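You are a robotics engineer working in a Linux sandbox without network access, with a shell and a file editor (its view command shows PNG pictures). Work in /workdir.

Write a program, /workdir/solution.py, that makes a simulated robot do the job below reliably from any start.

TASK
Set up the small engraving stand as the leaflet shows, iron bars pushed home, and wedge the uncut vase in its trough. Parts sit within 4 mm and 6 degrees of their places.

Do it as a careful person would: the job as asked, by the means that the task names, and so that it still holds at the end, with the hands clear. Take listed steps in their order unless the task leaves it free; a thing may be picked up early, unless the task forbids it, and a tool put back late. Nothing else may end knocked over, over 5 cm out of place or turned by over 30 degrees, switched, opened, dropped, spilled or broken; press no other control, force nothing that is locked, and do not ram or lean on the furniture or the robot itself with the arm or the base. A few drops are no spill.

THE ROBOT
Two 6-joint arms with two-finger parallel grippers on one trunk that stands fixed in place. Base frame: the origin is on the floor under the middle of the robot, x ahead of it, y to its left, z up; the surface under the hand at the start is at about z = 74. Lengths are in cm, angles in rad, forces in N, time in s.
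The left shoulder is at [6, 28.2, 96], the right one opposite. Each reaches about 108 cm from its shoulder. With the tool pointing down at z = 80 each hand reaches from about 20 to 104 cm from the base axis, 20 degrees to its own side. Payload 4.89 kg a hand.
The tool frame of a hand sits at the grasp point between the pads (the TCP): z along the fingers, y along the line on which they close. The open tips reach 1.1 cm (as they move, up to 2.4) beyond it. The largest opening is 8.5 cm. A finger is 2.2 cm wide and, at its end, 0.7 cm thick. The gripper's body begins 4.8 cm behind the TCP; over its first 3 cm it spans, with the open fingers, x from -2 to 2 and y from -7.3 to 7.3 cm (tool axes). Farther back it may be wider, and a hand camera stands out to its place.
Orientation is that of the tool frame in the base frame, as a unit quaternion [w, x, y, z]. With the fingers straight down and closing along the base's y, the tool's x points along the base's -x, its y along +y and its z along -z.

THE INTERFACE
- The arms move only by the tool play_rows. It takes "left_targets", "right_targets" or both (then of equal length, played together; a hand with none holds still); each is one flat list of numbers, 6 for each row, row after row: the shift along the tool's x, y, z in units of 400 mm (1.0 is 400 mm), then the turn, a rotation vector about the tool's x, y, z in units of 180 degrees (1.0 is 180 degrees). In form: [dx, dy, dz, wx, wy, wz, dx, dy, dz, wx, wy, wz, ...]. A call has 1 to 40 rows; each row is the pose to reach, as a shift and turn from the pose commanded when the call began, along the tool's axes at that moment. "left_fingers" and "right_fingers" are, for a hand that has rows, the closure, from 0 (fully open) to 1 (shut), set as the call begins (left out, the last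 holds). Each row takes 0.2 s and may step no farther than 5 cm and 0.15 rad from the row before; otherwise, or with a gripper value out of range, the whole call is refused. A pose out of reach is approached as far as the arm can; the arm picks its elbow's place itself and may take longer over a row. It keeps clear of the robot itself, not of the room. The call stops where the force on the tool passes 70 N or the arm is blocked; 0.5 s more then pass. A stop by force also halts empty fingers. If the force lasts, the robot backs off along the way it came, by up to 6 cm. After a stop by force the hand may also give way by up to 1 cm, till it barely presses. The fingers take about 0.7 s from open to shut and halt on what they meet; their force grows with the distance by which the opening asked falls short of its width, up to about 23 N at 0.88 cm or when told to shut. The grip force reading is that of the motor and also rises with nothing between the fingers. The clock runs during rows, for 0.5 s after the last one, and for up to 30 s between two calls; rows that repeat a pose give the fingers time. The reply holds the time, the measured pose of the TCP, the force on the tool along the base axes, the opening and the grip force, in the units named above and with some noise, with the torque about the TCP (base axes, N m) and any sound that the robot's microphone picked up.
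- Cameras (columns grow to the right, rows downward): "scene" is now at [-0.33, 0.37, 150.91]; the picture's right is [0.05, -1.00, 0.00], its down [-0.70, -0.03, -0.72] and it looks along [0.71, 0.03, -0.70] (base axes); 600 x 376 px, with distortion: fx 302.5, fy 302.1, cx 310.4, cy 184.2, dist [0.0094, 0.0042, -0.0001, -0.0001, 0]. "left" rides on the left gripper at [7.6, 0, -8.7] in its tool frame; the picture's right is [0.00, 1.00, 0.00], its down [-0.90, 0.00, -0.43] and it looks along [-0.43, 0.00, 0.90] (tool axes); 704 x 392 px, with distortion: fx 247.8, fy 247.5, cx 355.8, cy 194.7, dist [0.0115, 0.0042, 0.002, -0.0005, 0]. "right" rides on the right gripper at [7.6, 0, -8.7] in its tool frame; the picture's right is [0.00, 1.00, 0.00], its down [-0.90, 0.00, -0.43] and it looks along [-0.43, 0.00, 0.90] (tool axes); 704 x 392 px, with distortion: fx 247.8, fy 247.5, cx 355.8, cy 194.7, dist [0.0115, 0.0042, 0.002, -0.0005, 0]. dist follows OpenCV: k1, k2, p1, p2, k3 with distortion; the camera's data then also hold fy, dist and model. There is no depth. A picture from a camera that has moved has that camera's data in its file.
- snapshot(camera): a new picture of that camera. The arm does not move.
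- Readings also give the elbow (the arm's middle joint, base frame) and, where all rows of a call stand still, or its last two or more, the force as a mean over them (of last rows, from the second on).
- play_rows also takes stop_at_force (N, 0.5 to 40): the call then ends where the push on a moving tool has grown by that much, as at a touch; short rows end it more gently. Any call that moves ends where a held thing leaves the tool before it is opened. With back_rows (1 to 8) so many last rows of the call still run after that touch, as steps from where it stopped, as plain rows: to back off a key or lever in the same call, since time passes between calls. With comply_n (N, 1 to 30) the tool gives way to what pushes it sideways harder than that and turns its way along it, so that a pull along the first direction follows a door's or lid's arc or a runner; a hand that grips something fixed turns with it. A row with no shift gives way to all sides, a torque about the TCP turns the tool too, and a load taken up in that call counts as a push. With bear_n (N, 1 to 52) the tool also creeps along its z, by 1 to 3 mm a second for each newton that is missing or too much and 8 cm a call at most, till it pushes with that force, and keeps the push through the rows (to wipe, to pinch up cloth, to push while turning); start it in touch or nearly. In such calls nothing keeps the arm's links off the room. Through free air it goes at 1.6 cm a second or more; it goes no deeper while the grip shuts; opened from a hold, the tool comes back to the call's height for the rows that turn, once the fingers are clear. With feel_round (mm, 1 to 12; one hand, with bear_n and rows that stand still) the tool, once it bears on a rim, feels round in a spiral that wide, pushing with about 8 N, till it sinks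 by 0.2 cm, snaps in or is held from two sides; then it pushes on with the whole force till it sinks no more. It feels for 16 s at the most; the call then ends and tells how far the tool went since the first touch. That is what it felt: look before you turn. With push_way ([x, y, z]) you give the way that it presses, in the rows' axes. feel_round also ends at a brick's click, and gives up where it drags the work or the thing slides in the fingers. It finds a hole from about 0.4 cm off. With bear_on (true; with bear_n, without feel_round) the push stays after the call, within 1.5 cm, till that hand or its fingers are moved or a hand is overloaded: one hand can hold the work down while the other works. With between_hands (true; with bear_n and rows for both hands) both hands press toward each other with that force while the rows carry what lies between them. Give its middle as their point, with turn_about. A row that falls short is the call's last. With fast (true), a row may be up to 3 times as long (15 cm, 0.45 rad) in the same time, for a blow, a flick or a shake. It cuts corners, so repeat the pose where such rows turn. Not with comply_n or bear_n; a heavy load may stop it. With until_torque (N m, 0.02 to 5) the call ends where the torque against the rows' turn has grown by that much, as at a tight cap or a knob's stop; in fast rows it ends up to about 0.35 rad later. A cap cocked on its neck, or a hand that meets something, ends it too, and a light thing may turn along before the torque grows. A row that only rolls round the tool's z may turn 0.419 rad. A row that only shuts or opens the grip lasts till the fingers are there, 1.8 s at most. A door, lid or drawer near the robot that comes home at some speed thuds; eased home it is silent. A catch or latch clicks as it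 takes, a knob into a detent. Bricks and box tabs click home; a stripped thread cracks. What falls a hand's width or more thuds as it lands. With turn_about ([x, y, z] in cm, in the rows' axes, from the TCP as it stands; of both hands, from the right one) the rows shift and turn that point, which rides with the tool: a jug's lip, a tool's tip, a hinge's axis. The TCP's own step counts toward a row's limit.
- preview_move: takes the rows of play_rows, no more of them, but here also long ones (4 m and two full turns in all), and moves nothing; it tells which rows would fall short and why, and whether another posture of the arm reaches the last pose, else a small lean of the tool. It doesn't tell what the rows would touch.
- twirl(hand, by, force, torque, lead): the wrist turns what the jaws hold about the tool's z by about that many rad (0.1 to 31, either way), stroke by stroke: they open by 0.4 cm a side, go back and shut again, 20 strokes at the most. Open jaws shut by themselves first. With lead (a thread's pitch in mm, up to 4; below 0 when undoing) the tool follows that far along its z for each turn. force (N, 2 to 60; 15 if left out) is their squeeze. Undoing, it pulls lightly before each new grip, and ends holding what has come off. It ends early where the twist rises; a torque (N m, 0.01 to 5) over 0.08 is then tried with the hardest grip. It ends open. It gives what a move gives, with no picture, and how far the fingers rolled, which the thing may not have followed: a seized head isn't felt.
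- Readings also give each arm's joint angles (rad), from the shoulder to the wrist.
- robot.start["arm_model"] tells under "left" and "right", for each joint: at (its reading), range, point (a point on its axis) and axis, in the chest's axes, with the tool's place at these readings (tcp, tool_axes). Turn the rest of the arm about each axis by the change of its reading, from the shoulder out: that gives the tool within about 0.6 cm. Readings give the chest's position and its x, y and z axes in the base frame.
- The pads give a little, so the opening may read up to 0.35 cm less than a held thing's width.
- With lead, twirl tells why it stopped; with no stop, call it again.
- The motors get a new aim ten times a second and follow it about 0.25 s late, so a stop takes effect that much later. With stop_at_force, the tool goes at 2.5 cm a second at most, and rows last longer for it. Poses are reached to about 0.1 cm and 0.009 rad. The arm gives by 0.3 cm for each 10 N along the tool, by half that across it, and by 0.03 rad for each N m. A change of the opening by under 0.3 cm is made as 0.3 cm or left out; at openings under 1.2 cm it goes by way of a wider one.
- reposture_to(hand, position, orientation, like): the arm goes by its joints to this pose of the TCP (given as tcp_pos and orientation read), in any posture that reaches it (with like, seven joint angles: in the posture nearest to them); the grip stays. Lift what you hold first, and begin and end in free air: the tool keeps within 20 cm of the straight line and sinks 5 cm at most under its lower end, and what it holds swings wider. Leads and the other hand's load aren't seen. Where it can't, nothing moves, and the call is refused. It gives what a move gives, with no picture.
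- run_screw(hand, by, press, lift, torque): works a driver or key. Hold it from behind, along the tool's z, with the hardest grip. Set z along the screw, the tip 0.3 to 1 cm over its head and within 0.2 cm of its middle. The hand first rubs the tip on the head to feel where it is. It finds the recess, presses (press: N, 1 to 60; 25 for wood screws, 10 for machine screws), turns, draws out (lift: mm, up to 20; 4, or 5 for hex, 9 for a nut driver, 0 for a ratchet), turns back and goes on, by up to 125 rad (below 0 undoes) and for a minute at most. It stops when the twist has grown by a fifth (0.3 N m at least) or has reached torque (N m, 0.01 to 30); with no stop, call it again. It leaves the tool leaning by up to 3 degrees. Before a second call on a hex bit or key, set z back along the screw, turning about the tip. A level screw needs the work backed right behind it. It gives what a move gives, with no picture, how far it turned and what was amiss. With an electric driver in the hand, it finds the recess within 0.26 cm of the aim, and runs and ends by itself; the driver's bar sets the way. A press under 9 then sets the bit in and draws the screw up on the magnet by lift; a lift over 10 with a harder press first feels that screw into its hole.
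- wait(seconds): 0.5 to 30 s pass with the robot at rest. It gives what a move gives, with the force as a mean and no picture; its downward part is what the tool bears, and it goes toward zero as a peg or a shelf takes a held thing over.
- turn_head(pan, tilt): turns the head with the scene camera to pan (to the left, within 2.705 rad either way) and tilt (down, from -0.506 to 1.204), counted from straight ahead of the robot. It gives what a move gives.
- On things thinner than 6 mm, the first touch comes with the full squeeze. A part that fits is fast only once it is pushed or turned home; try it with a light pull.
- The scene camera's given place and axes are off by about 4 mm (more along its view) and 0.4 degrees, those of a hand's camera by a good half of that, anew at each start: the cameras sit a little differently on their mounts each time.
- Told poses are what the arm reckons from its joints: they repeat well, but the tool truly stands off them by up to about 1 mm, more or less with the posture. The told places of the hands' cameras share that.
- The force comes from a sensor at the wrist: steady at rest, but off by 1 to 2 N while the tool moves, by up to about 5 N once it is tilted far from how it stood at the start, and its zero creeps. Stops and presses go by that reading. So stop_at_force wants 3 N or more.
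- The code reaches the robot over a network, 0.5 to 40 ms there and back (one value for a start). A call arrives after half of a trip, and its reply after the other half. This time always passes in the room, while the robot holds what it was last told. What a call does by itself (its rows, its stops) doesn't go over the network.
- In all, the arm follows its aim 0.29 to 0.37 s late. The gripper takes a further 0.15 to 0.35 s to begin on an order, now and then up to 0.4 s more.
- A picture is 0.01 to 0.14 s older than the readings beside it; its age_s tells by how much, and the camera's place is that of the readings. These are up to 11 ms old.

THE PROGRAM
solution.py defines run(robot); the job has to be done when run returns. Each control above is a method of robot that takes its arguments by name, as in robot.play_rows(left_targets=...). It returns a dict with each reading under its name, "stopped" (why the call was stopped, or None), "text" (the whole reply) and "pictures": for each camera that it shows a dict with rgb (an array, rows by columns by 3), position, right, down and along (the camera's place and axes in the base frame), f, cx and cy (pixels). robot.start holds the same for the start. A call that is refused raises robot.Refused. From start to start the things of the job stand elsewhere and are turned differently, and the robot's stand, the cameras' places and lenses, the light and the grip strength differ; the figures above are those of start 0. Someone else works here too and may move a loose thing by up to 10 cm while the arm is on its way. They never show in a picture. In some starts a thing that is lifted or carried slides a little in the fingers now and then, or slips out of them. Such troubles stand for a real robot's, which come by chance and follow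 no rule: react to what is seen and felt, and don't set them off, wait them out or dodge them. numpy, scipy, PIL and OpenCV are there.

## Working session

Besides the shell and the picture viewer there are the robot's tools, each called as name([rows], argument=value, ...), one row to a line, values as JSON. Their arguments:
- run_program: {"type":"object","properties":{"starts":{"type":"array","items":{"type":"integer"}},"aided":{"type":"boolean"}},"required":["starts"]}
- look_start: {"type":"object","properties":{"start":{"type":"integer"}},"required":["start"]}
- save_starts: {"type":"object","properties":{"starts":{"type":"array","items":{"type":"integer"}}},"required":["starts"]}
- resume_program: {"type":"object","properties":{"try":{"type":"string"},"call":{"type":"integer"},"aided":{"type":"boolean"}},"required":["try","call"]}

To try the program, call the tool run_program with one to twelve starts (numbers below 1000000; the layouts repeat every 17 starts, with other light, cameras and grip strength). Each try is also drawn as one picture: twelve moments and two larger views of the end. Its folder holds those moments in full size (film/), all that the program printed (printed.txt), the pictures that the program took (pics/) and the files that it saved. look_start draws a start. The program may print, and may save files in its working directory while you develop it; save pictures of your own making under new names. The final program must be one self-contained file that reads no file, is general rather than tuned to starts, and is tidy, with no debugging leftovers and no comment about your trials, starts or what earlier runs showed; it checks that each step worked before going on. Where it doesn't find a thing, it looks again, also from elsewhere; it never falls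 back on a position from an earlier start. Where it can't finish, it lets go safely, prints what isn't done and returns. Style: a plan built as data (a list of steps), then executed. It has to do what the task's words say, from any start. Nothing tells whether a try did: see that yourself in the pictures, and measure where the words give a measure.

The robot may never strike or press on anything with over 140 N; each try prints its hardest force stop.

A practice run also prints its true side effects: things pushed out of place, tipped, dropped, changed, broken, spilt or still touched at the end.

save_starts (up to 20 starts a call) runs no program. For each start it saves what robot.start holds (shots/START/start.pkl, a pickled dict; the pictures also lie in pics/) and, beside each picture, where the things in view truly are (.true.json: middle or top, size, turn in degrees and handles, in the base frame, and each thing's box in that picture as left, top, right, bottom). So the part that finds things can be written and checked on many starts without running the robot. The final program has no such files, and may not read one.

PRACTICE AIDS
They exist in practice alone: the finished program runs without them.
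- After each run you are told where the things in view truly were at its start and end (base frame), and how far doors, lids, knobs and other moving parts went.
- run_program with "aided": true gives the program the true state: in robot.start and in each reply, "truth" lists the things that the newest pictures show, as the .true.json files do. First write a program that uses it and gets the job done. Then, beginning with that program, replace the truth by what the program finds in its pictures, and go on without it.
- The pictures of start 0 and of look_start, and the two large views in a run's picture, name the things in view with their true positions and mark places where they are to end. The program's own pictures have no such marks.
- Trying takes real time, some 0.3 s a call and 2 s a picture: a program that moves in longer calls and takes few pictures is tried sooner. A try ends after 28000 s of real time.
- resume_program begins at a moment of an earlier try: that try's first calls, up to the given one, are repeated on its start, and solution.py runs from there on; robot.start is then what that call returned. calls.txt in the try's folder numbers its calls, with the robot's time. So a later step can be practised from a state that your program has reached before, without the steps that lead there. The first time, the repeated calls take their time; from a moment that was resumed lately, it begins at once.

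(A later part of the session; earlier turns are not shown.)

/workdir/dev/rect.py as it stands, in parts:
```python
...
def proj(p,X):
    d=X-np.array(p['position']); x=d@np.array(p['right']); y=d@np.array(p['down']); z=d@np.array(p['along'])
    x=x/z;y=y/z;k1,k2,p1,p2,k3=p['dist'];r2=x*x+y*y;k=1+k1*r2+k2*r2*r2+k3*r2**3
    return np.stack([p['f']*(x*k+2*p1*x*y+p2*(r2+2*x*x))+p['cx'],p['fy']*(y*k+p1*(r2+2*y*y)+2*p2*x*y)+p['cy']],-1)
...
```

```bash
cd /workdir; python3 -c "
import pickle,numpy as np
s=pickle.load(open('shots/1/start.pkl','rb'))
for h in ('left','right'):
  m=s['arm_model'][h]; print(h,m)
print({k:v for k,v in s['pictures']['left'].items() if k!='rgb'})
for i in range(17):
  s=pickle.load(open(f'shots/{i}/start.pkl','rb')); print(i,s['left_tcp_pos'],s['right_tcp_pos'],s['left_joint angles'][6],s['right_joint angles'][6],s['chest position'],s['chest axes'][0],s['head pan, tilt'])
"
```

```text
left {'at': [0.04765, 0.0548, 0.0, 1.86401, 1.91881, 1.57062, 0.04817], 'range': [[-2.96706, 2.96706], [-1.65806, 1.95477], [0.0, 0.0], [0.03491, 2.86234], [-1.15192, 4.76475], [-2.96706, 2.96706], [-3.05433, 3.05433]], 'point': [[6.0, 42.0, 0.0], [5.34, 28.22, 0.0], [5.34, 28.22, 0.0], [8.29, 41.19, 42.44], [45.1, 39.43, 29.07], [44.49, 26.75, 29.07], [54.48, 26.27, 19.07]], 'axis': [[0.0, 0.0, -1.0], [0.0477, 0.9989, 0.0], [0.0, 0.0, 0.0], [0.0477, 0.9989, 0.0], [-0.0477, -0.9989, 0.0], [0.9989, -0.0477, 0.0001], [-0.0001, 0.0001, 1.0]], 'slides': [False, False, False, False, False, False, False], 'tcp': [54.48, 26.27, 4.87], 'tool_axes': [[-1.0, -0.0005, -0.0001], [-0.0005, 1.0, -0.0001], [0.0001, -0.0001, -1.0]]}
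right {'at': [-0.08692, 0.19652, 0.0, 1.57429, 1.77099, 1.57115, -0.08744], 'range': [[-2.96706, 2.96706], [-1.65806, 1.95477], [0.0, 0.0], [0.03491, 2.86234], [-1.15192, 4.76475], [-2.96706, 2.96706], [-3.05433, 3.05433]], 'point': [[6.0, -42.0, 0.0], [7.2, -28.25, 0.0], [7.2, -28.25, 0.0], [14.33, -42.02, 41.68], [52.6, -45.36, 33.89], [53.7, -32.7, 33.89], [63.67, -33.58, 23.9]], 'axis': [[0.0, 0.0, 1.0], [0.0868, 0.9962, 0.0], [0.0, 0.0, 0.0], [0.0868, 0.9962, 0.0], [-0.0868, -0.9962, 0.0], [-0.9962, 0.0868, -0.0003], [0.0002, -0.0004, -1.0]], 'slides': [False, False, False, False, False, False, False], 'tcp': [63.67, -33.58, 9.69], 'tool_axes': [[-1.0, -0.0005, -0.0002], [-0.0005, 1.0, -0.0004], [0.0002, -0.0004, -1.0]]}
{'position': array([ 46.9 ,  26.27, 109.52]), 'right': array([3.e-04, 1.e+00, 2.e-04]), 'down': array([ 9.022e-01, -4.000e-04,  4.313e-01]), 'along': array([ 0.4313, -0.    , -0.9022]), 'f': 247.8, 'cx': 355.8, 'cy': 194.7, 'fy': 247.5, 'dist': array([ 0.0115,  0.0042,  0.002 , -0.0005,  0.    ]), 'model': 'radial', 'age_s': 0.029}
0 [66.06, 28.56, 100.58] [57.51, -18.1, 99.6] 0.002 0.195 [0.0, -0.01, 96.0] [1.0, 0.0004, 0.0] [0.045, 0.773]
1 [54.49, 26.3, 100.88] [63.7, -33.58, 105.71] 0.049 -0.087 [0.0, -0.0, 96.01] [1.0, 0.0004, 0.0] [-0.152, 0.88]
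2 [51.87, 21.3, 103.91] [53.56, -16.57, 106.34] 0.155 0.239 [-0.0, -0.0, 96.01] [1.0, 0.0, 0.0] [0.065, 0.838]
3 [55.15, 9.62, 99.23] [63.48, -39.55, 103.72] 0.354 -0.192 [0.0, -0.0, 96.01] [1.0, 0.0, 0.0] [-0.108, 0.803]
4 [69.48, 29.24, 100.29] [54.89, -33.38, 107.13] -0.01 -0.099 [0.0, -0.01, 96.0] [1.0, 0.0004, 0.0] [0.101, 0.902]
5 [69.92, 36.85, 99.44] [64.97, -30.21, 103.32] -0.129 -0.028 [-0.01, 0.01, 96.0] [1.0, 0.0004, 0.0] [0.061, 0.859]
6 [53.46, 16.87, 104.59] [49.69, -26.06, 109.07] 0.234 0.058 [-0.02, 0.01, 95.99] [1.0, 0.0, 0.0] [0.019, 0.714]
7 [63.13, 25.04, 100.7] [51.61, -21.93, 108.47] 0.065 0.143 [0.0, 0.01, 96.0] [1.0, 0.0, 0.0] [0.047, 0.845]
8 [60.3, 18.23, 102.43] [58.58, -32.34, 104.05] 0.187 -0.073 [-0.01, 0.0, 96.0] [1.0, 0.0004, 0.0] [-0.124, 0.798]
9 [57.75, 20.53, 103.25] [52.62, -19.34, 100.65] 0.154 0.192 [-0.01, -0.01, 95.99] [1.0, 0.0, 0.0] [-0.166, 0.806]
10 [56.53, 23.91, 103.5] [58.58, -22.67, 99.66] 0.091 0.11 [-0.03, -0.02, 96.01] [1.0, 0.0, 0.0] [-0.047, 0.874]
11 [53.17, 17.92, 107.2] [53.03, -26.7, 108.66] 0.216 0.04 [-0.0, -0.01, 95.99] [1.0, 0.0, 0.0] [0.161, 0.658]
12 [55.84, 27.26, 103.73] [60.8, -22.81, 109.21] 0.026 0.103 [-0.01, -0.01, 96.0] [1.0, 0.0, 0.0] [0.075, 0.803]
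13 [61.04, 23.26, 101.24] [57.52, -19.58, 99.97] 0.096 0.169 [0.0, -0.0, 96.0] [1.0, 0.0, 0.0] [0.12, 0.822]
14 [55.43, 8.11, 108.95] [49.91, -42.0, 98.62] 0.375 -0.312 [-0.02, 0.0, 95.99] [1.0, 0.0004, 0.0] [-0.211, 0.897]
15 [53.39, 35.93, 103.84] [55.3, -9.29, 100.15] -0.157 0.358 [0.0, -0.01, 96.0] [1.0, 0.0, 0.0] [-0.009, 0.878]
16 [67.05, 44.85, 101.01] [53.53, -16.58, 102.85] -0.267 0.241 [-0.0, 0.0, 95.99] [1.0, 0.0, 0.0] [0.068, 0.859]
```

```bash
mkdir -p /workdir/src && cd /workdir/src && cat > a_geometry.py <<'E'
"""Sets up the small engraving stand as its leaflet shows and wedges the uncut vase in the trough.

The parts are found by matching their shapes to pictures from the hand cameras.
Grips and paths are planned against what was found, and every step is checked by eye and by touch.
Lengths are in cm, forces in N, and a pose is a 4 x 4 matrix in the base frame.
"""
import itertools
from dataclasses import dataclass

import cv2
import numpy as np
from scipy import ndimage
from scipy.spatial.transform import Rotation

TABLE = 74.0
X, Y, Z = np.eye(3)


class Trouble(Exception):
    """A step did not go as it should."""


# ---------------------------------------------------------------- poses


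def make_pose(rotation=np.eye(3), position=(0, 0, 0)):
    rotation, position = np.asarray(rotation, float), np.asarray(position, float)
    pose = np.zeros(np.broadcast_shapes(rotation.shape[:-2], position.shape[:-1]) + (4, 4))
    pose[..., :3, :3], pose[..., :3, 3], pose[..., 3, 3] = rotation, position, 1
    return pose


def shift(x=0.0, y=0.0, z=0.0):
    return make_pose(position=(x, y, z))


def spin(axis, radians):
    """Rotation matrices about one axis, for one angle or an array of them."""
    radians = np.asarray(radians, float)[..., None, None]
    cross = np.cross(np.eye(3), axis)
    return np.eye(3) + np.sin(radians) * cross + (1 - np.cos(radians)) * (cross @ cross)


def turn(axis, degrees):
    return make_pose(spin(axis, np.radians(degrees)))


def inverse(pose):
    return np.linalg.inv(pose)


def place(pose, points):
    """Points of a frame in its parent's axes; a stack of poses gives a stack of point sets."""
    return points @ np.swapaxes(pose[..., :3, :3], -1, -2) + pose[..., None, :3, 3]


def moved(pose, vector):
    return make_pose(pose[..., :3, :3], pose[..., :3, 3] + vector)


def nudged(pose, step):
    """The pose shifted by step[:3] and turned about its origin by step[3:], in the parent's axes."""
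    return make_pose(Rotation.from_rotvec(step[3:]).as_matrix() @ pose[:3, :3], pose[:3, 3] + step[:3])


def difference(pose, origin):
    """The step that nudges origin into pose."""
    rotation = Rotation.from_matrix(pose[:3, :3] @ origin[:3, :3].T).as_rotvec()
    return np.r_[pose[:3, 3] - origin[:3, 3], rotation]


def apart(a, b):
    """Distance and angle in degrees between two poses."""
    step = difference(a, b)
    return np.linalg.norm(step[:3]), np.degrees(np.linalg.norm(step[3:]))


def unit(vectors):
    return vectors / np.maximum(np.linalg.norm(vectors, axis=-1, keepdims=True), 1e-9)


def dot(a, b):
    return (a * b).sum(-1)


def grid(*axes):
    return np.stack(np.meshgrid(*axes, indexing="ij"), -1)


# ---------------------------------------------------------------- blocks

FACES = [(0, 1, 2, 3), (4, 5, 6, 7), (0, 1, 5, 4), (3, 2, 6, 7), (0, 3, 7, 4), (1, 2, 6, 5)]
EDGES = [(sorted(set(FACES[f]) & set(FACES[g])), f, g)
         for f, g in itertools.combinations(range(6), 2) if f // 2 != g // 2]


def block(x, y, z, top_x=None, top_y=None):
    """The corners of a box, tapered if its top differs. A range is (low, high) or a half width."""
    def level(xs, ys, height):
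        (x0, x1), (y0, y1) = [r if isinstance(r, tuple) else (-r, r) for r in (xs, ys)]
        return [(x0, y0, height), (x1, y0, height), (x1, y1, height), (x0, y1, height)]
    return np.array(level(x, y, z[0]) + level(top_x or x, top_y or y, z[1]), float)


def edge_points(corners, spacing):
    """Points all along the edges of some blocks."""
    points = [np.linspace(*c[ends], int(np.linalg.norm(c[ends[0]] - c[ends[1]]) / spacing) + 2)
              for c in corners for ends, _, _ in EDGES]
    return np.unique(np.concatenate(points).round(3), axis=0)


class Solid:
    """A union of blocks."""

    def __init__(self, corners):
        self.corners = np.reshape(corners, (-1, 8, 3)).astype(float)
        faces = self.corners[:, FACES]
        normals = unit(np.cross(faces[:, :, 2] - faces[:, :, 0], faces[:, :, 3] - faces[:, :, 1]))
        middles = faces.mean(2)
        self.normals = normals * np.sign(dot(normals, middles - self.corners.mean(1)[:, None]))[..., None]
        self.offsets = dot(self.normals, middles)
        self.low, self.high = self.corners.min(1), self.corners.max(1)

    def distance(self, points, reach=3.0):
        """How far each point is from the solid (negative inside), up to reach."""
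        flat = points.reshape(-1, 3)
        result = np.full(len(flat), float(reach))
        near = (self.low - reach < flat.max(0)).all(1) & (self.high + reach > flat.min(0)).all(1)
        for i in np.flatnonzero(near):
            heights = self.normals[i] @ flat.T - self.offsets[i][:, None]
            slabs = np.maximum(heights[::2], heights[1::2])
            outside = np.sqrt((np.maximum(slabs, 0) ** 2).sum(0))
            result = np.minimum(result, outside + np.minimum(slabs.max(0), 0))
        return result.reshape(points.shape[:-1])

    def hides(self, points, eye, swell=0.0):
        """Whether the solid, grown by swell, is in the way from each point to the eye."""
        hidden = np.zeros(len(points), bool)
        if not len(points):
            return hidden
        low, high = np.minimum(points.min(0), eye) - 1, np.maximum(points.max(0), eye) + 1
        for i in np.flatnonzero((self.low < high).all(1) & (self.high > low).all(1)):
            start = self.normals[i] @ points.T - self.offsets[i][:, None] - swell
            end = (self.normals[i] @ eye - self.offsets[i] - swell)[:, None]
            crossing = start / np.where(start == end, 1e-9, start - end)
            enter = np.where(start > 0, np.where(end > 0, 2, crossing), 0).max(0)
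            leave = np.where((start <= 0) & (end > 0), crossing, 1).min(0)
            hidden |= enter < leave
        return hidden
E
cat > d_arms.py <<'E'


# ---------------------------------------------------------------- the arms

POINTING_DOWN = turn(Y, 180)
PALM = [block(2.0, 3.75, (-7.7, -4.8)), block((-5.9, -3.0), 1.6, (-12.3, -8.2))]
HAND_BALLS = np.array([(0, 0, -9.5, 4.3), (0, 0, -13.5, 4.5), (0, 0, -18, 4.6), (8, 0, -9.5, 2.4), (5, 0, -11, 2.2)])


def tip_reach(gap):
    """How far the finger tips stand beyond the TCP at an opening."""
    return np.sqrt(5.714 ** 2 - (3.758 - (8.5 - gap) / 2) ** 2) - 3.205


def finger_blocks(gap):
    """Pads, fingers, knuckles and links of the gripper, in the tool frame."""
    pad, tip = gap / 2, tip_reach(gap)
    side = [block(1.1, (pad, pad + 1.35), (tip - 0.7, tip), top_y=(pad, pad + 0.7)),
            block(1.1, (pad, pad + 1.35), (tip - 2.4, tip - 0.7)),
            block(1.6, (pad, pad + 3.2), (tip - 4.2, tip - 2.4), 1.1, (pad, pad + 1.35)),
            block(1.9, (1.0, 7.3), (-9.1, tip - 4.2), 1.6, (pad, pad + 3.2))]
    return side + [corners * (1, -1, 1) for corners in side]


def hand_balls(gap):
    """The hand as balls (x, y, z, radius) in the tool frame; those on the fingers are mere points."""
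    points = edge_points(finger_blocks(gap) + PALM, 1.3)
    return np.r_[np.c_[points, np.zeros(len(points))], HAND_BALLS]


class Arm:
    """The build of one six-joint arm. Poses and joint angles may come in stacks."""

    def __init__(self, name, start):
        model = start["arm_model"][name]
        points, axes = np.array(model["point"]), np.array(model["axis"])
        self.name, self.sense = name, np.sign(axes[0, 2])
        self.limits = np.delete(model["range"], 2, 0) + (0.1, -0.1)
        self.limits[2, 0], self.limits[4] = 0.3, np.radians((25, 155))
        self.shoulder = np.array(start["chest position"]) + (*points[0, :2], points[1, 2])
        self.upper = np.linalg.norm(np.cross(points[3] - points[1], axes[1]))
        self.fore = np.linalg.norm(np.cross(points[4] - points[3], axes[1]))
        self.offset = (points[5] - points[0]) @ axes[1]
        self.wrist = abs((points[6] - points[5]) @ axes[5])
        self.hand = abs((model["tcp"] - points[5]) @ axes[6])

    def orientation(self, joints):
        swing, lift, bend, pitch, lean, roll = np.moveaxis(joints, -1, 0)
        return (spin(Z, self.sense * swing) @ spin(Y, lift + bend - pitch)
                @ spin(X, self.sense * (np.pi / 2 - lean)) @ spin(Z, -self.sense * roll) @ POINTING_DOWN[:3, :3])

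    def joints(self, poses):
        """Joint angles, elbow up, for tool poses; not a number where the arm does not reach."""
        wrist = poses[..., :3, 3] - self.hand * poses[..., :3, 2] - self.shoulder
        span = np.maximum(np.hypot(wrist[..., 0], wrist[..., 1]), 20)
        swing = np.arctan2(wrist[..., 1], wrist[..., 0]) - np.arcsin(self.offset / span)
        tool = spin(Z, -swing) @ poses[..., :3, :3]
        pitch = np.arctan2(-tool[..., 0, 2], -tool[..., 2, 2])
        lean = np.arcsin(np.clip(tool[..., 1, 2], -1, 1))
        out = np.sqrt(span ** 2 - self.offset ** 2) - self.wrist * np.cos(pitch)
        up = wrist[..., 2] + self.wrist * np.sin(pitch)
        cosine = (out ** 2 + up ** 2 - self.upper ** 2 - self.fore ** 2) / (2 * self.upper * self.fore)
        bend = np.arccos(np.clip(cosine, -1, 1))
        lift = np.arctan2(out, up) - np.arctan2(self.fore * np.sin(bend), self.upper + self.fore * cosine)
        rest = spin(X, -lean) @ spin(Y, -pitch) @ tool @ POINTING_DOWN[:3, :3]
        roll = np.arctan2(rest[..., 1, 0], rest[..., 0, 0])
        joints = np.stack([self.sense * swing, lift, bend, lift + bend - pitch,
                           np.pi / 2 - self.sense * lean, -self.sense * roll], -1)
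        within = ((joints > self.limits[:, 0]) & (joints < self.limits[:, 1])).all(-1) & (span > 25)
        return np.where(within[..., None], joints, np.nan)

    def balls(self, joints):
        """The links from the shoulder to the wrist as balls (x, y, z, radius)."""
        frame = spin(Z, self.sense * joints[..., 0])
        def pointing(angle):
            return frame[..., 0] * np.sin(angle)[..., None] + frame[..., 2] * np.cos(angle)[..., None]
        inward = self.offset * frame[..., 1]
        elbow = self.shoulder + self.upper * pointing(joints[..., 1])
        first = elbow + self.fore * pointing(joints[..., 1] + joints[..., 2])
        last = first + inward + self.wrist * pointing(joints[..., 1] + joints[..., 2] - joints[..., 3] + np.pi / 2)
        links = [(self.shoulder + inward, elbow + inward, 6, 7.0), (elbow, first, 7, 6.0),
                 (first, first + inward, 3, 6.5), (first + inward, last, 2, 6.5)]
        centres = np.concatenate([np.linspace(a, b, count, axis=-2) for a, b, count, _ in links], -2)
        radii = np.concatenate([[radius] * count for _, _, count, radius in links])
        return np.concatenate([centres, np.broadcast_to(radii[:, None], centres.shape[:-1] + (1,))], -1)

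    def line(self, start, end, step=4.5):
        """Rows from one pose to another: the TCP goes straight and the wrist turns as its joints would."""
        a, b = self.joints(start), self.joints(end)
        distance, angle = apart(start, end)
        small = angle < 20 or np.isnan(a + b).any()
        sweep = np.radians(angle) if small else np.linalg.norm(np.abs(b - a) @ [[1, 0], [0, 0], [0, 0], [0, 0], [0, 1], [1, 0]])
        count = int(max(distance / step, sweep / 0.13)) + 1
        while True:
            shares = np.arange(1, count + 1)[:, None] / count
            if small:
                turns = Rotation.from_rotvec(shares * difference(end, start)[3:]).as_matrix() @ start[:3, :3]
            else:
                turns = self.orientation(a + shares * (b - a))
            steps = Rotation.from_matrix(turns @ np.swapaxes(np.r_[[start[:3, :3]], turns[:-1]], 1, 2))
            if steps.magnitude().max() < 0.135:
                return make_pose(turns, start[:3, 3] + shares * (end[:3, 3] - start[:3, 3]))
            count += 1 + count // 4
E
cd /workdir; cat > /tmp/t.py <<'E'
exec(open('src/a_geometry.py').read()+open('src/d_arms.py').read())
import pickle,sys
sys.path.insert(0,'dev')
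from rect import proj
s=pickle.load(open('shots/1/start.pkl','rb'))
A={h:Arm(h,s) for h in('left','right')}
def tp(r,h): return make_pose(Rotation.from_quat(r[h+'_orientation'],scalar_first=True).as_matrix(),r[h+'_tcp_pos'])
for h in A: print(A[h].joints(tp(s,h)).round(3),s[h+'_joint angles'])
P=pickle.load(open('runs/005_start1/pics.pkl','rb'))
ims=[]
for i,(c,p,t,r) in enumerate(P):
    o='left' if c=='right' else 'right'
    if c=='scene' or o+'_tcp_pos' not in r: continue
    T=tp(r,o); g=r[o+'_finger_gap']; print(i,c,g,T[:3,3])
    K=3
    im=cv2.resize((255*(p['rgb'][:,:,::-1]/255.)**.5).astype(np.uint8),None,fx=K,fy=K,interpolation=cv2.INTER_CUBIC)
    for b in finger_blocks(g)+PALM:
        u=(proj(p,place(T,b))+.5)*K
        for e,_,_ in EDGES: cv2.line(im,tuple(u[e[0]].astype(int)),tuple(u[e[1]].astype(int)),(0,255,255),1)
    B=np.r_[np.c_[place(T,HAND_BALLS[:,:3]),HAND_BALLS[:,3]],A[o].balls(A[o].joints(T))]
    for b in B:
        z=(b[:3]-p['position'])@p['along']
        if z>b[3]: cv2.circle(im,tuple(((proj(p,b[:3])+.5)*K).astype(int)),int(K*p['f']*b[3]/z),(0,0,255),1)
    c=(proj(p,(T@[0,0,-5,1])[:3])*K).astype(int)
    im=cv2.copyMakeBorder(im,400,400,400,400,0)[c[1]+100:c[1]+700,c[0]+100:c[0]+700]
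    if im.shape[:2]==(600,600): ims.append(im[::-1,::-1])
ims=ims[:6]
while len(ims)<6: ims.append(ims[0]*0)
cv2.imwrite('pics/a.png',np.vstack([np.hstack(ims[:3]),np.hstack(ims[3:])]))
E
python3 /tmp/t.py
```

```text
[0.047 0.055 1.864 1.919 1.571 0.047] [0.047, 0.054, 0.0, 1.864, 1.918, 1.571, 0.049]
[-0.087  0.197  1.573  1.77   1.571 -0.089] [-0.087, 0.197, 0.0, 1.574, 1.772, 1.571, -0.087]
0 left 8.53 [ 58.02  -8.   103.97]
1 right 8.53 [ 52.52   1.43 113.08]
2 left 5.65 [ 58.02  -8.   103.97]
3 right 8.53 [ 52.52   1.43 113.08]
4 left 2.83 [ 58.02  -8.   103.97]
5 right 8.53 [ 52.52   1.43 113.08]
6 left 0.0 [ 58.02  -8.   103.97]
7 right 8.53 [ 52.52   1.43 113.08]
8 left 4.07 [ 58.01  -8.01 103.98]
9 right 8.53 [ 54.63  -2.06 104.14]
10 right 8.53 [ 54.63  -2.06 104.14]Traceback (most recent call last):
  File "/tmp/t.py", line 19, in <module>
    for e,_,_ in EDGES: cv2.line(im,tuple(u[e[0]].astype(int)),tuple(u[e[1]].astype(int)),(0,255,255),1)
                        ~~~~~~~~^^^^^^^^^^^^^^^^^^^^^^^^^^^^^^^^^^^^^^^^^^^^^^^^^^^^^^^^^^^^^^^^^^^^^^^^
cv2.error: OpenCV(4.12.0) :-1: error: (-5:Bad argument) in function 'line'
> Overload resolution failed:
>  - Can't parse 'pt1'. Sequence item with index 0 has a wrong type
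>  - Can't parse 'pt1'. Sequence item with index 0 has a wrong type
```

View /workdir/pics/a.png

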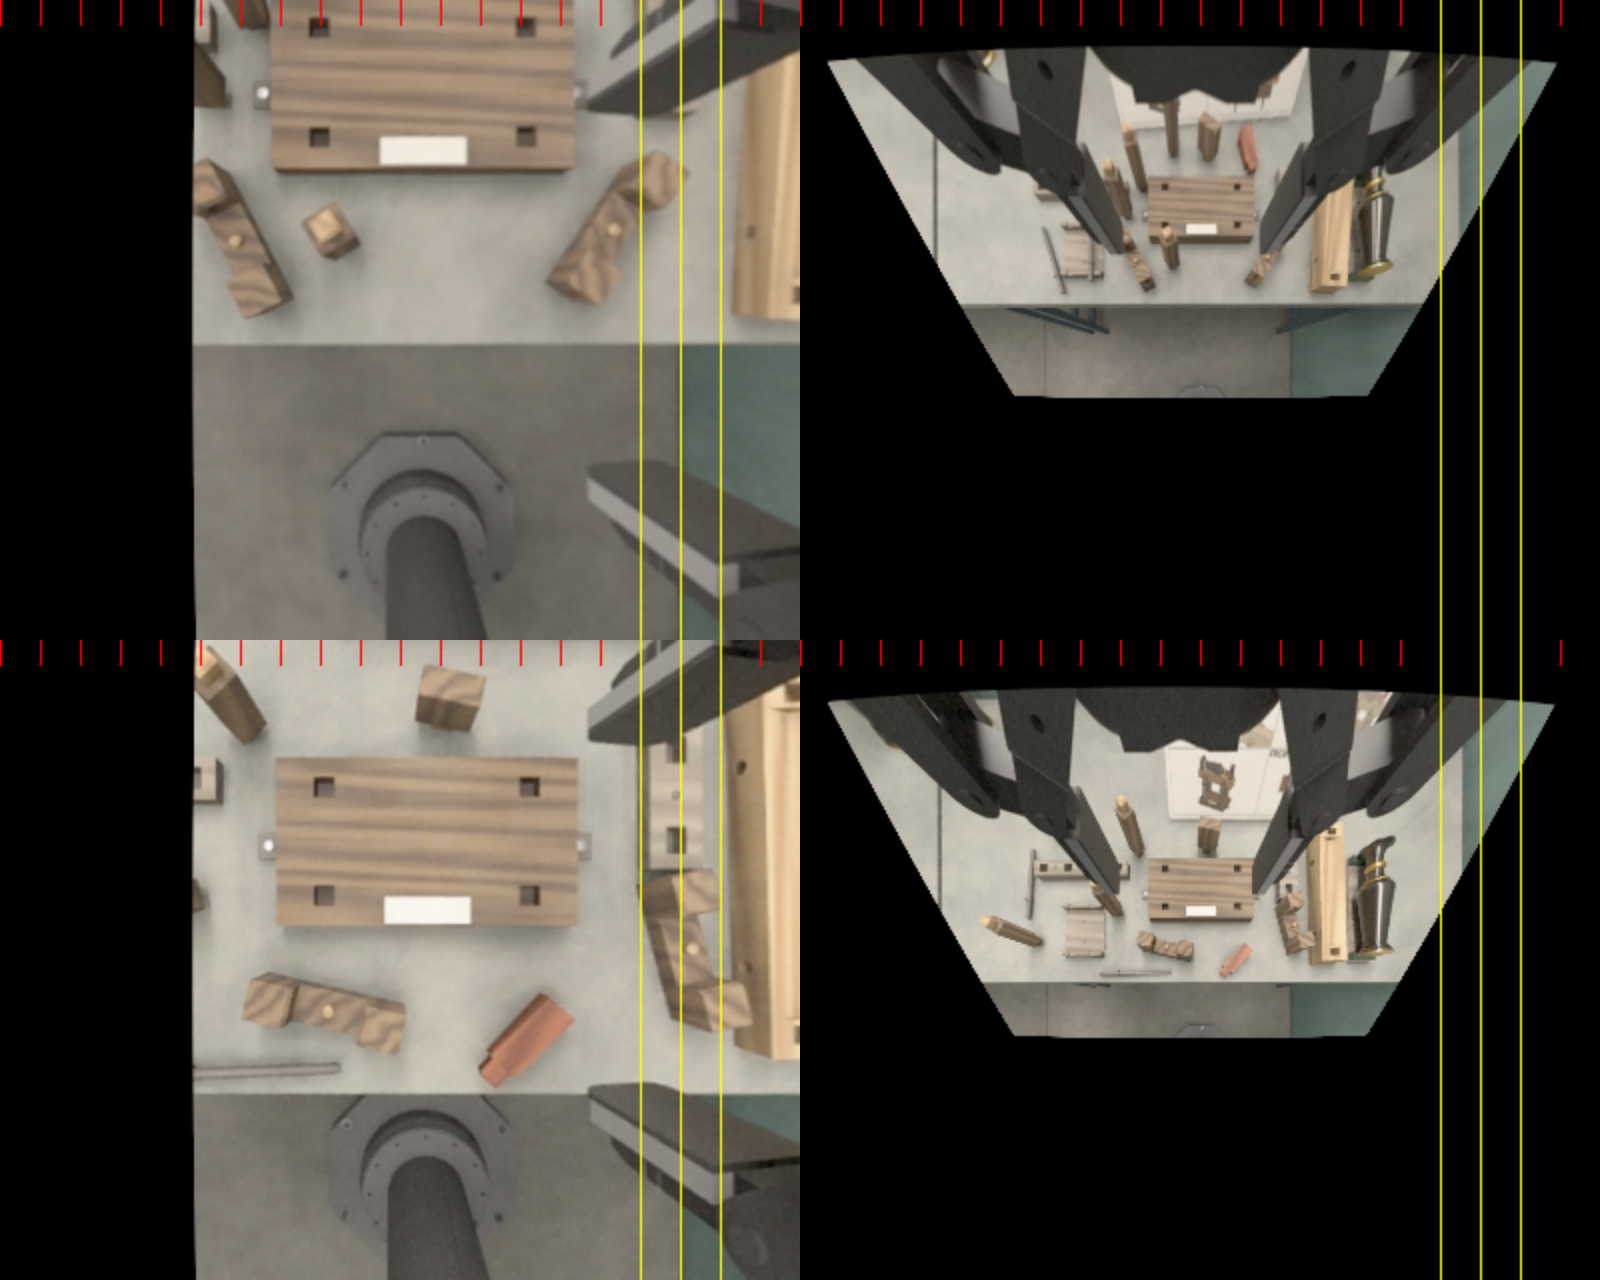

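```bash
cd /workdir; sed -i "s/print(i,c,g,T\[:3,3\])/pass/; s/    K=3/    if i not in (0,2,4,6,8): continue\n    K=2/; s/tuple(u\[e\[0\]\].astype(int)),tuple(u\[e\[1\]\].astype(int))/u[e[0]].astype(int).tolist(),u[e[1]].astype(int).tolist()/; s/tuple(((proj(p,b\[:3\])+.5)\*K).astype(int))/((proj(p,b[:3])+.5)*K).astype(int).tolist()/; s/if z>b\[3\]/if z>2*b[3]/" /tmp/t.py; python3 /tmp/t.py && echo ok
```

```text
[0.047 0.055 1.864 1.919 1.571 0.047] [0.047, 0.054, 0.0, 1.864, 1.918, 1.571, 0.049]
[-0.087  0.197  1.573  1.77   1.571 -0.089] [-0.087, 0.197, 0.0, 1.574, 1.772, 1.571, -0.087]
ok
```

View /workdir/pics/a.png

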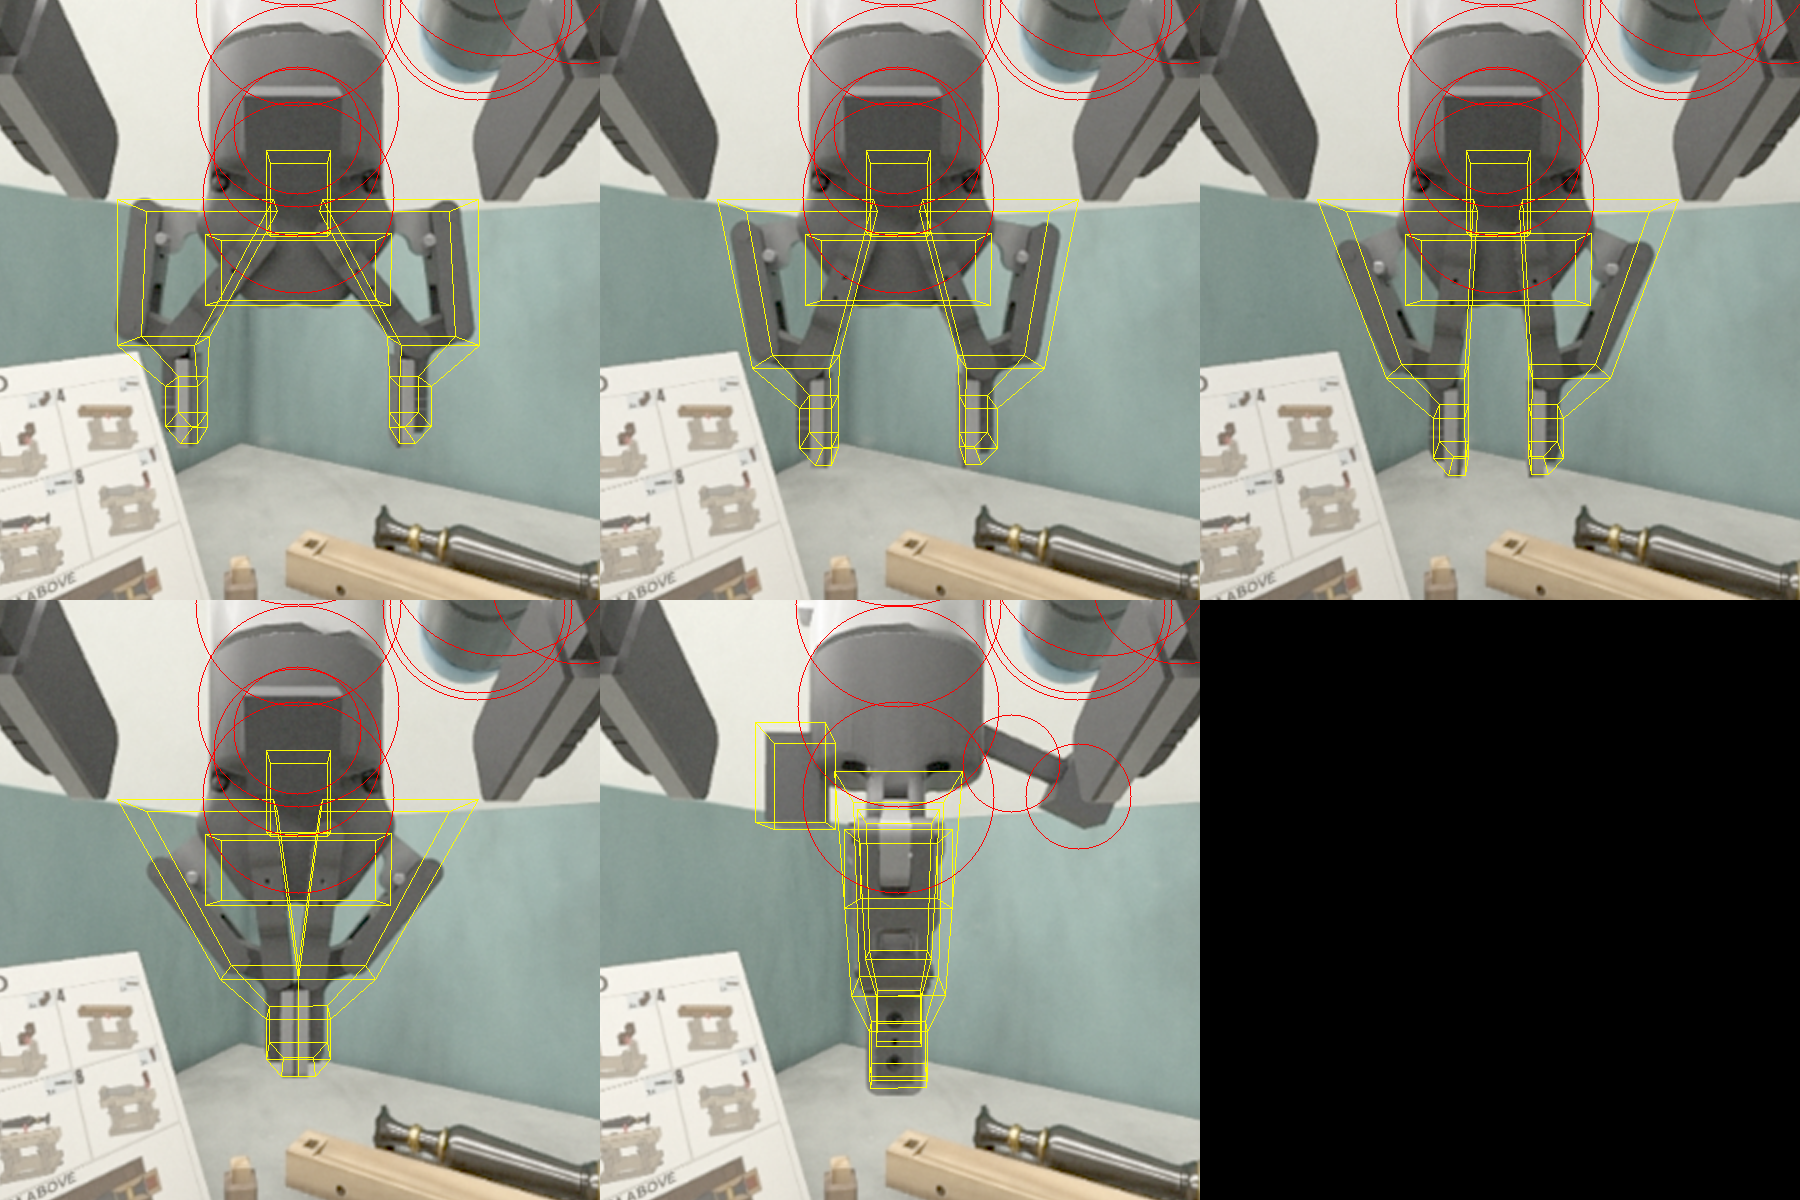

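```bash
cd /workdir/src && python3 - <<'E'
s=open('d_arms.py').read()
s=s.replace("block(2.0, 3.75, (-7.7, -4.8))","block(2.0, 3.75, (-7.7, -4.8), top_y=2.6)")
s=s.replace("(tip - 2.4, tip - 0.7)","(tip - 3.0, tip - 0.7)").replace("(tip - 4.2, tip - 2.4)","(tip - 4.2, tip - 3.0)")
s=s.replace("""        sweep = np.radians(angle) if small else np.linalg.norm(np.abs(b - a) @ [[1, 0], [0, 0], [0, 0], [0, 0], [0, 1], [1, 0]])
        count = int(max(distance / step, sweep / 0.13)) + 1
""","""        count = int(max(distance / step, angle / 7.5)) + 1
""")
open('d_arms.py','w').write(s)
E
cat > ../dev/e8.py <<'E'
import pickle
CAMERA=np.array([7.6,0,-8.7])
def tp(r,h):
    q=r[h+'_orientation']; return make_pose(Rotation.from_quat([*q[1:],q[0]]).as_matrix(),r[h+'_tcp_pos'])
SURVEY=[(-20,42,0),(-20,21,0),(-20,0,0),(-20,-21,0),(-20,-42,0),(2,34,0),(2,11,0),(2,-11,0),(2,-34,0),(12,30,-110),(12,-30,110),(-8,6,90),(-8,-6,-90),(14,8,-150),(14,-8,150)]
def run(robot):
    A={h:Arm(h,robot.start) for h in('left','right')}; S={'r':robot.start}; pics=[(c,p,robot.start.get('truth'),{k:v for k,v in robot.start.items() if k!='pictures'}) for c,p in robot.start['pictures'].items()]
    def go(h,T):
        rows=A[h].line(tp(S['r'],h),T)
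        for i in range(0,len(rows),40):
            rel=inverse(tp(S['r'],h))@rows[i:i+40]
            S['r']=robot.play_rows(**{h+'_targets':np.c_[rel[:,:3,3]/40,Rotation.from_matrix(rel[:,:3,:3]).as_rotvec()/np.pi].ravel().tolist()})
        d=apart(tp(S['r'],h),T)
        if d[0]>0.6 or S['r']['stopped']: print('miss',h,np.round(d,1),S['r']['stopped'])
    def snap(c):
        r=robot.snapshot(camera=c); pics.append((c,r['pictures'][c],r.get('truth'),{k:v for k,v in S['r'].items() if k!='pictures'})); return r
    park={'left':shift(34,42,114)@POINTING_DOWN,'right':shift(34,-38,114)@POINTING_DOWN}
    try:
        for h in A: go(h,moved(tp(S['r'],h),[0,0,max(0,108-tp(S['r'],h)[2,3])])); go(h,park[h])
        r=snap('scene'); C=np.array([t['centre'] for t in r['truth'] if t['name']=='uncut vase'][0])+[4,39.5,0]; C[2]=74
        obst=Solid([block((-50,200),(-30+C[1]-69,C[1]-69),(0,200)),block((C[0]+16,C[0]+45),(C[1]-32,C[1]+32),(70,101)),block((C[0]+35,C[0]+50),(C[1]+50,C[1]+90),(70,115)),block((C[0]+48,200),200,(0,200))])
        B=hand_balls(8.5); plan={'left':[],'right':[]}
        for x,y,hd in SURVEY:
            best=None
            for h in A:
                for back,tilt,dh in itertools.product((0,4,8,12,16),(0,10,20),(0,20,-20,40,-40)):
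                    eye=C+[x,y,40]; eye[:2]-=back*unit((eye-A[h].shoulder)[:2]+[0,0])if y>-35 else back*np.array([0,-1])
                    R=turn(Z,hd+dh)@turn(Y,-tilt)@POINTING_DOWN; T=moved(R,eye-R[:3,:3]@CAMERA); q=A[h].joints(T)
                    if np.isnan(q).any(): continue
                    b=np.r_[A[h].balls(q),np.c_[place(T,B[:,:3]),B[:,3]]]
                    if (obst.distance(b[:,:3],12)-b[:,3]).min()<1.5: continue
                    cost=back+tilt/5+abs(dh)/10+(3 if (eye[1]>0)!=(h=='left') else 0)
                    if best is None or cost<best[0]: best=(cost,h,T)
            if best: plan[best[1]].append(best[2])
            else: print('none',x,y)
        for h in A:
            todo=plan[h]
            while todo:
                q=A[h].joints(tp(S['r'],h)); i=int(np.argmin([apart(tp(S['r'],h),T)[0]+15*abs(A[h].joints(T)[5]-q[5]) for T in todo]))
                go(h,todo.pop(i)); S['r']=robot.wait(seconds=0.5); snap(h)
            go(h,park[h])
    finally: pickle.dump(pics,open('pics.pkl','wb'))
E
cd ..; cat src/a_geometry.py src/d_arms.py dev/e8.py > solution.py
```

```text
(no output)
```

run_program(starts=[19], aided=true)

```text
start 19: the program ran to its end; ended at 74 s after 52 calls; force stops 0; side effects: none; picture: runs/011_start19/film.png
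truly, at the start (base frame, cm): stand leg middle [61.9, 25.5, 79.6], turned 106.0 degrees; stand leg middle [54.6, 45.7, 79.6], turned -126.0 degrees; stand leg middle [82.4, 39.9, 79.6], turned 167.0 degrees; stand leg middle [76.7, 20.4, 79.6], turned 134.0 degrees; cross bearer middle [52.5, 13.2, 76.7], turned 167.0 degrees; cross bearer middle [57.6, -16.7, 76.7], turned 105.0 degrees; trough plank middle [64.5, -24.8, 76.1], turned 1.0 degrees; iron bar middle [46.7, 21.1, 74.7], turned -178.0 degrees; iron bar middle [69.0, 47.3, 74.7], turned -94.0 degrees; cleat middle [77.5, 3.4, 77.3], turned -12.0 degrees; uncut vase middle [62.5, -34.5, 77.9], turned -90.0 degrees; wedge middle [49.5, -3.2, 75.4], turned 137.0 degrees; leaflet middle [94.7, -8.3, 87.3], turned -90.0 degrees
truly, at the end (base frame, cm): stand leg middle [61.9, 25.5, 79.6], turned 106.0 degrees; stand leg middle [54.6, 45.7, 79.6], turned -126.0 degrees; stand leg middle [82.4, 39.9, 79.6], turned 167.0 degrees; stand leg middle [76.7, 20.4, 79.6], turned 134.0 degrees; cross bearer middle [52.5, 13.2, 76.7], turned 167.0 degrees; cross bearer middle [57.6, -16.7, 76.7], turned 105.0 degrees; trough plank middle [64.5, -24.8, 76.1], turned 1.0 degrees; iron bar middle [46.7, 21.1, 74.7], turned -178.0 degrees; iron bar middle [69.0, 47.3, 74.7], turned -94.0 degrees; cleat middle [77.5, 3.4, 77.3], turned -12.0 degrees; uncut vase middle [62.5, -34.5, 77.9], turned -90.0 degrees; wedge middle [49.5, -3.2, 75.4], turned 137.0 degrees
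```

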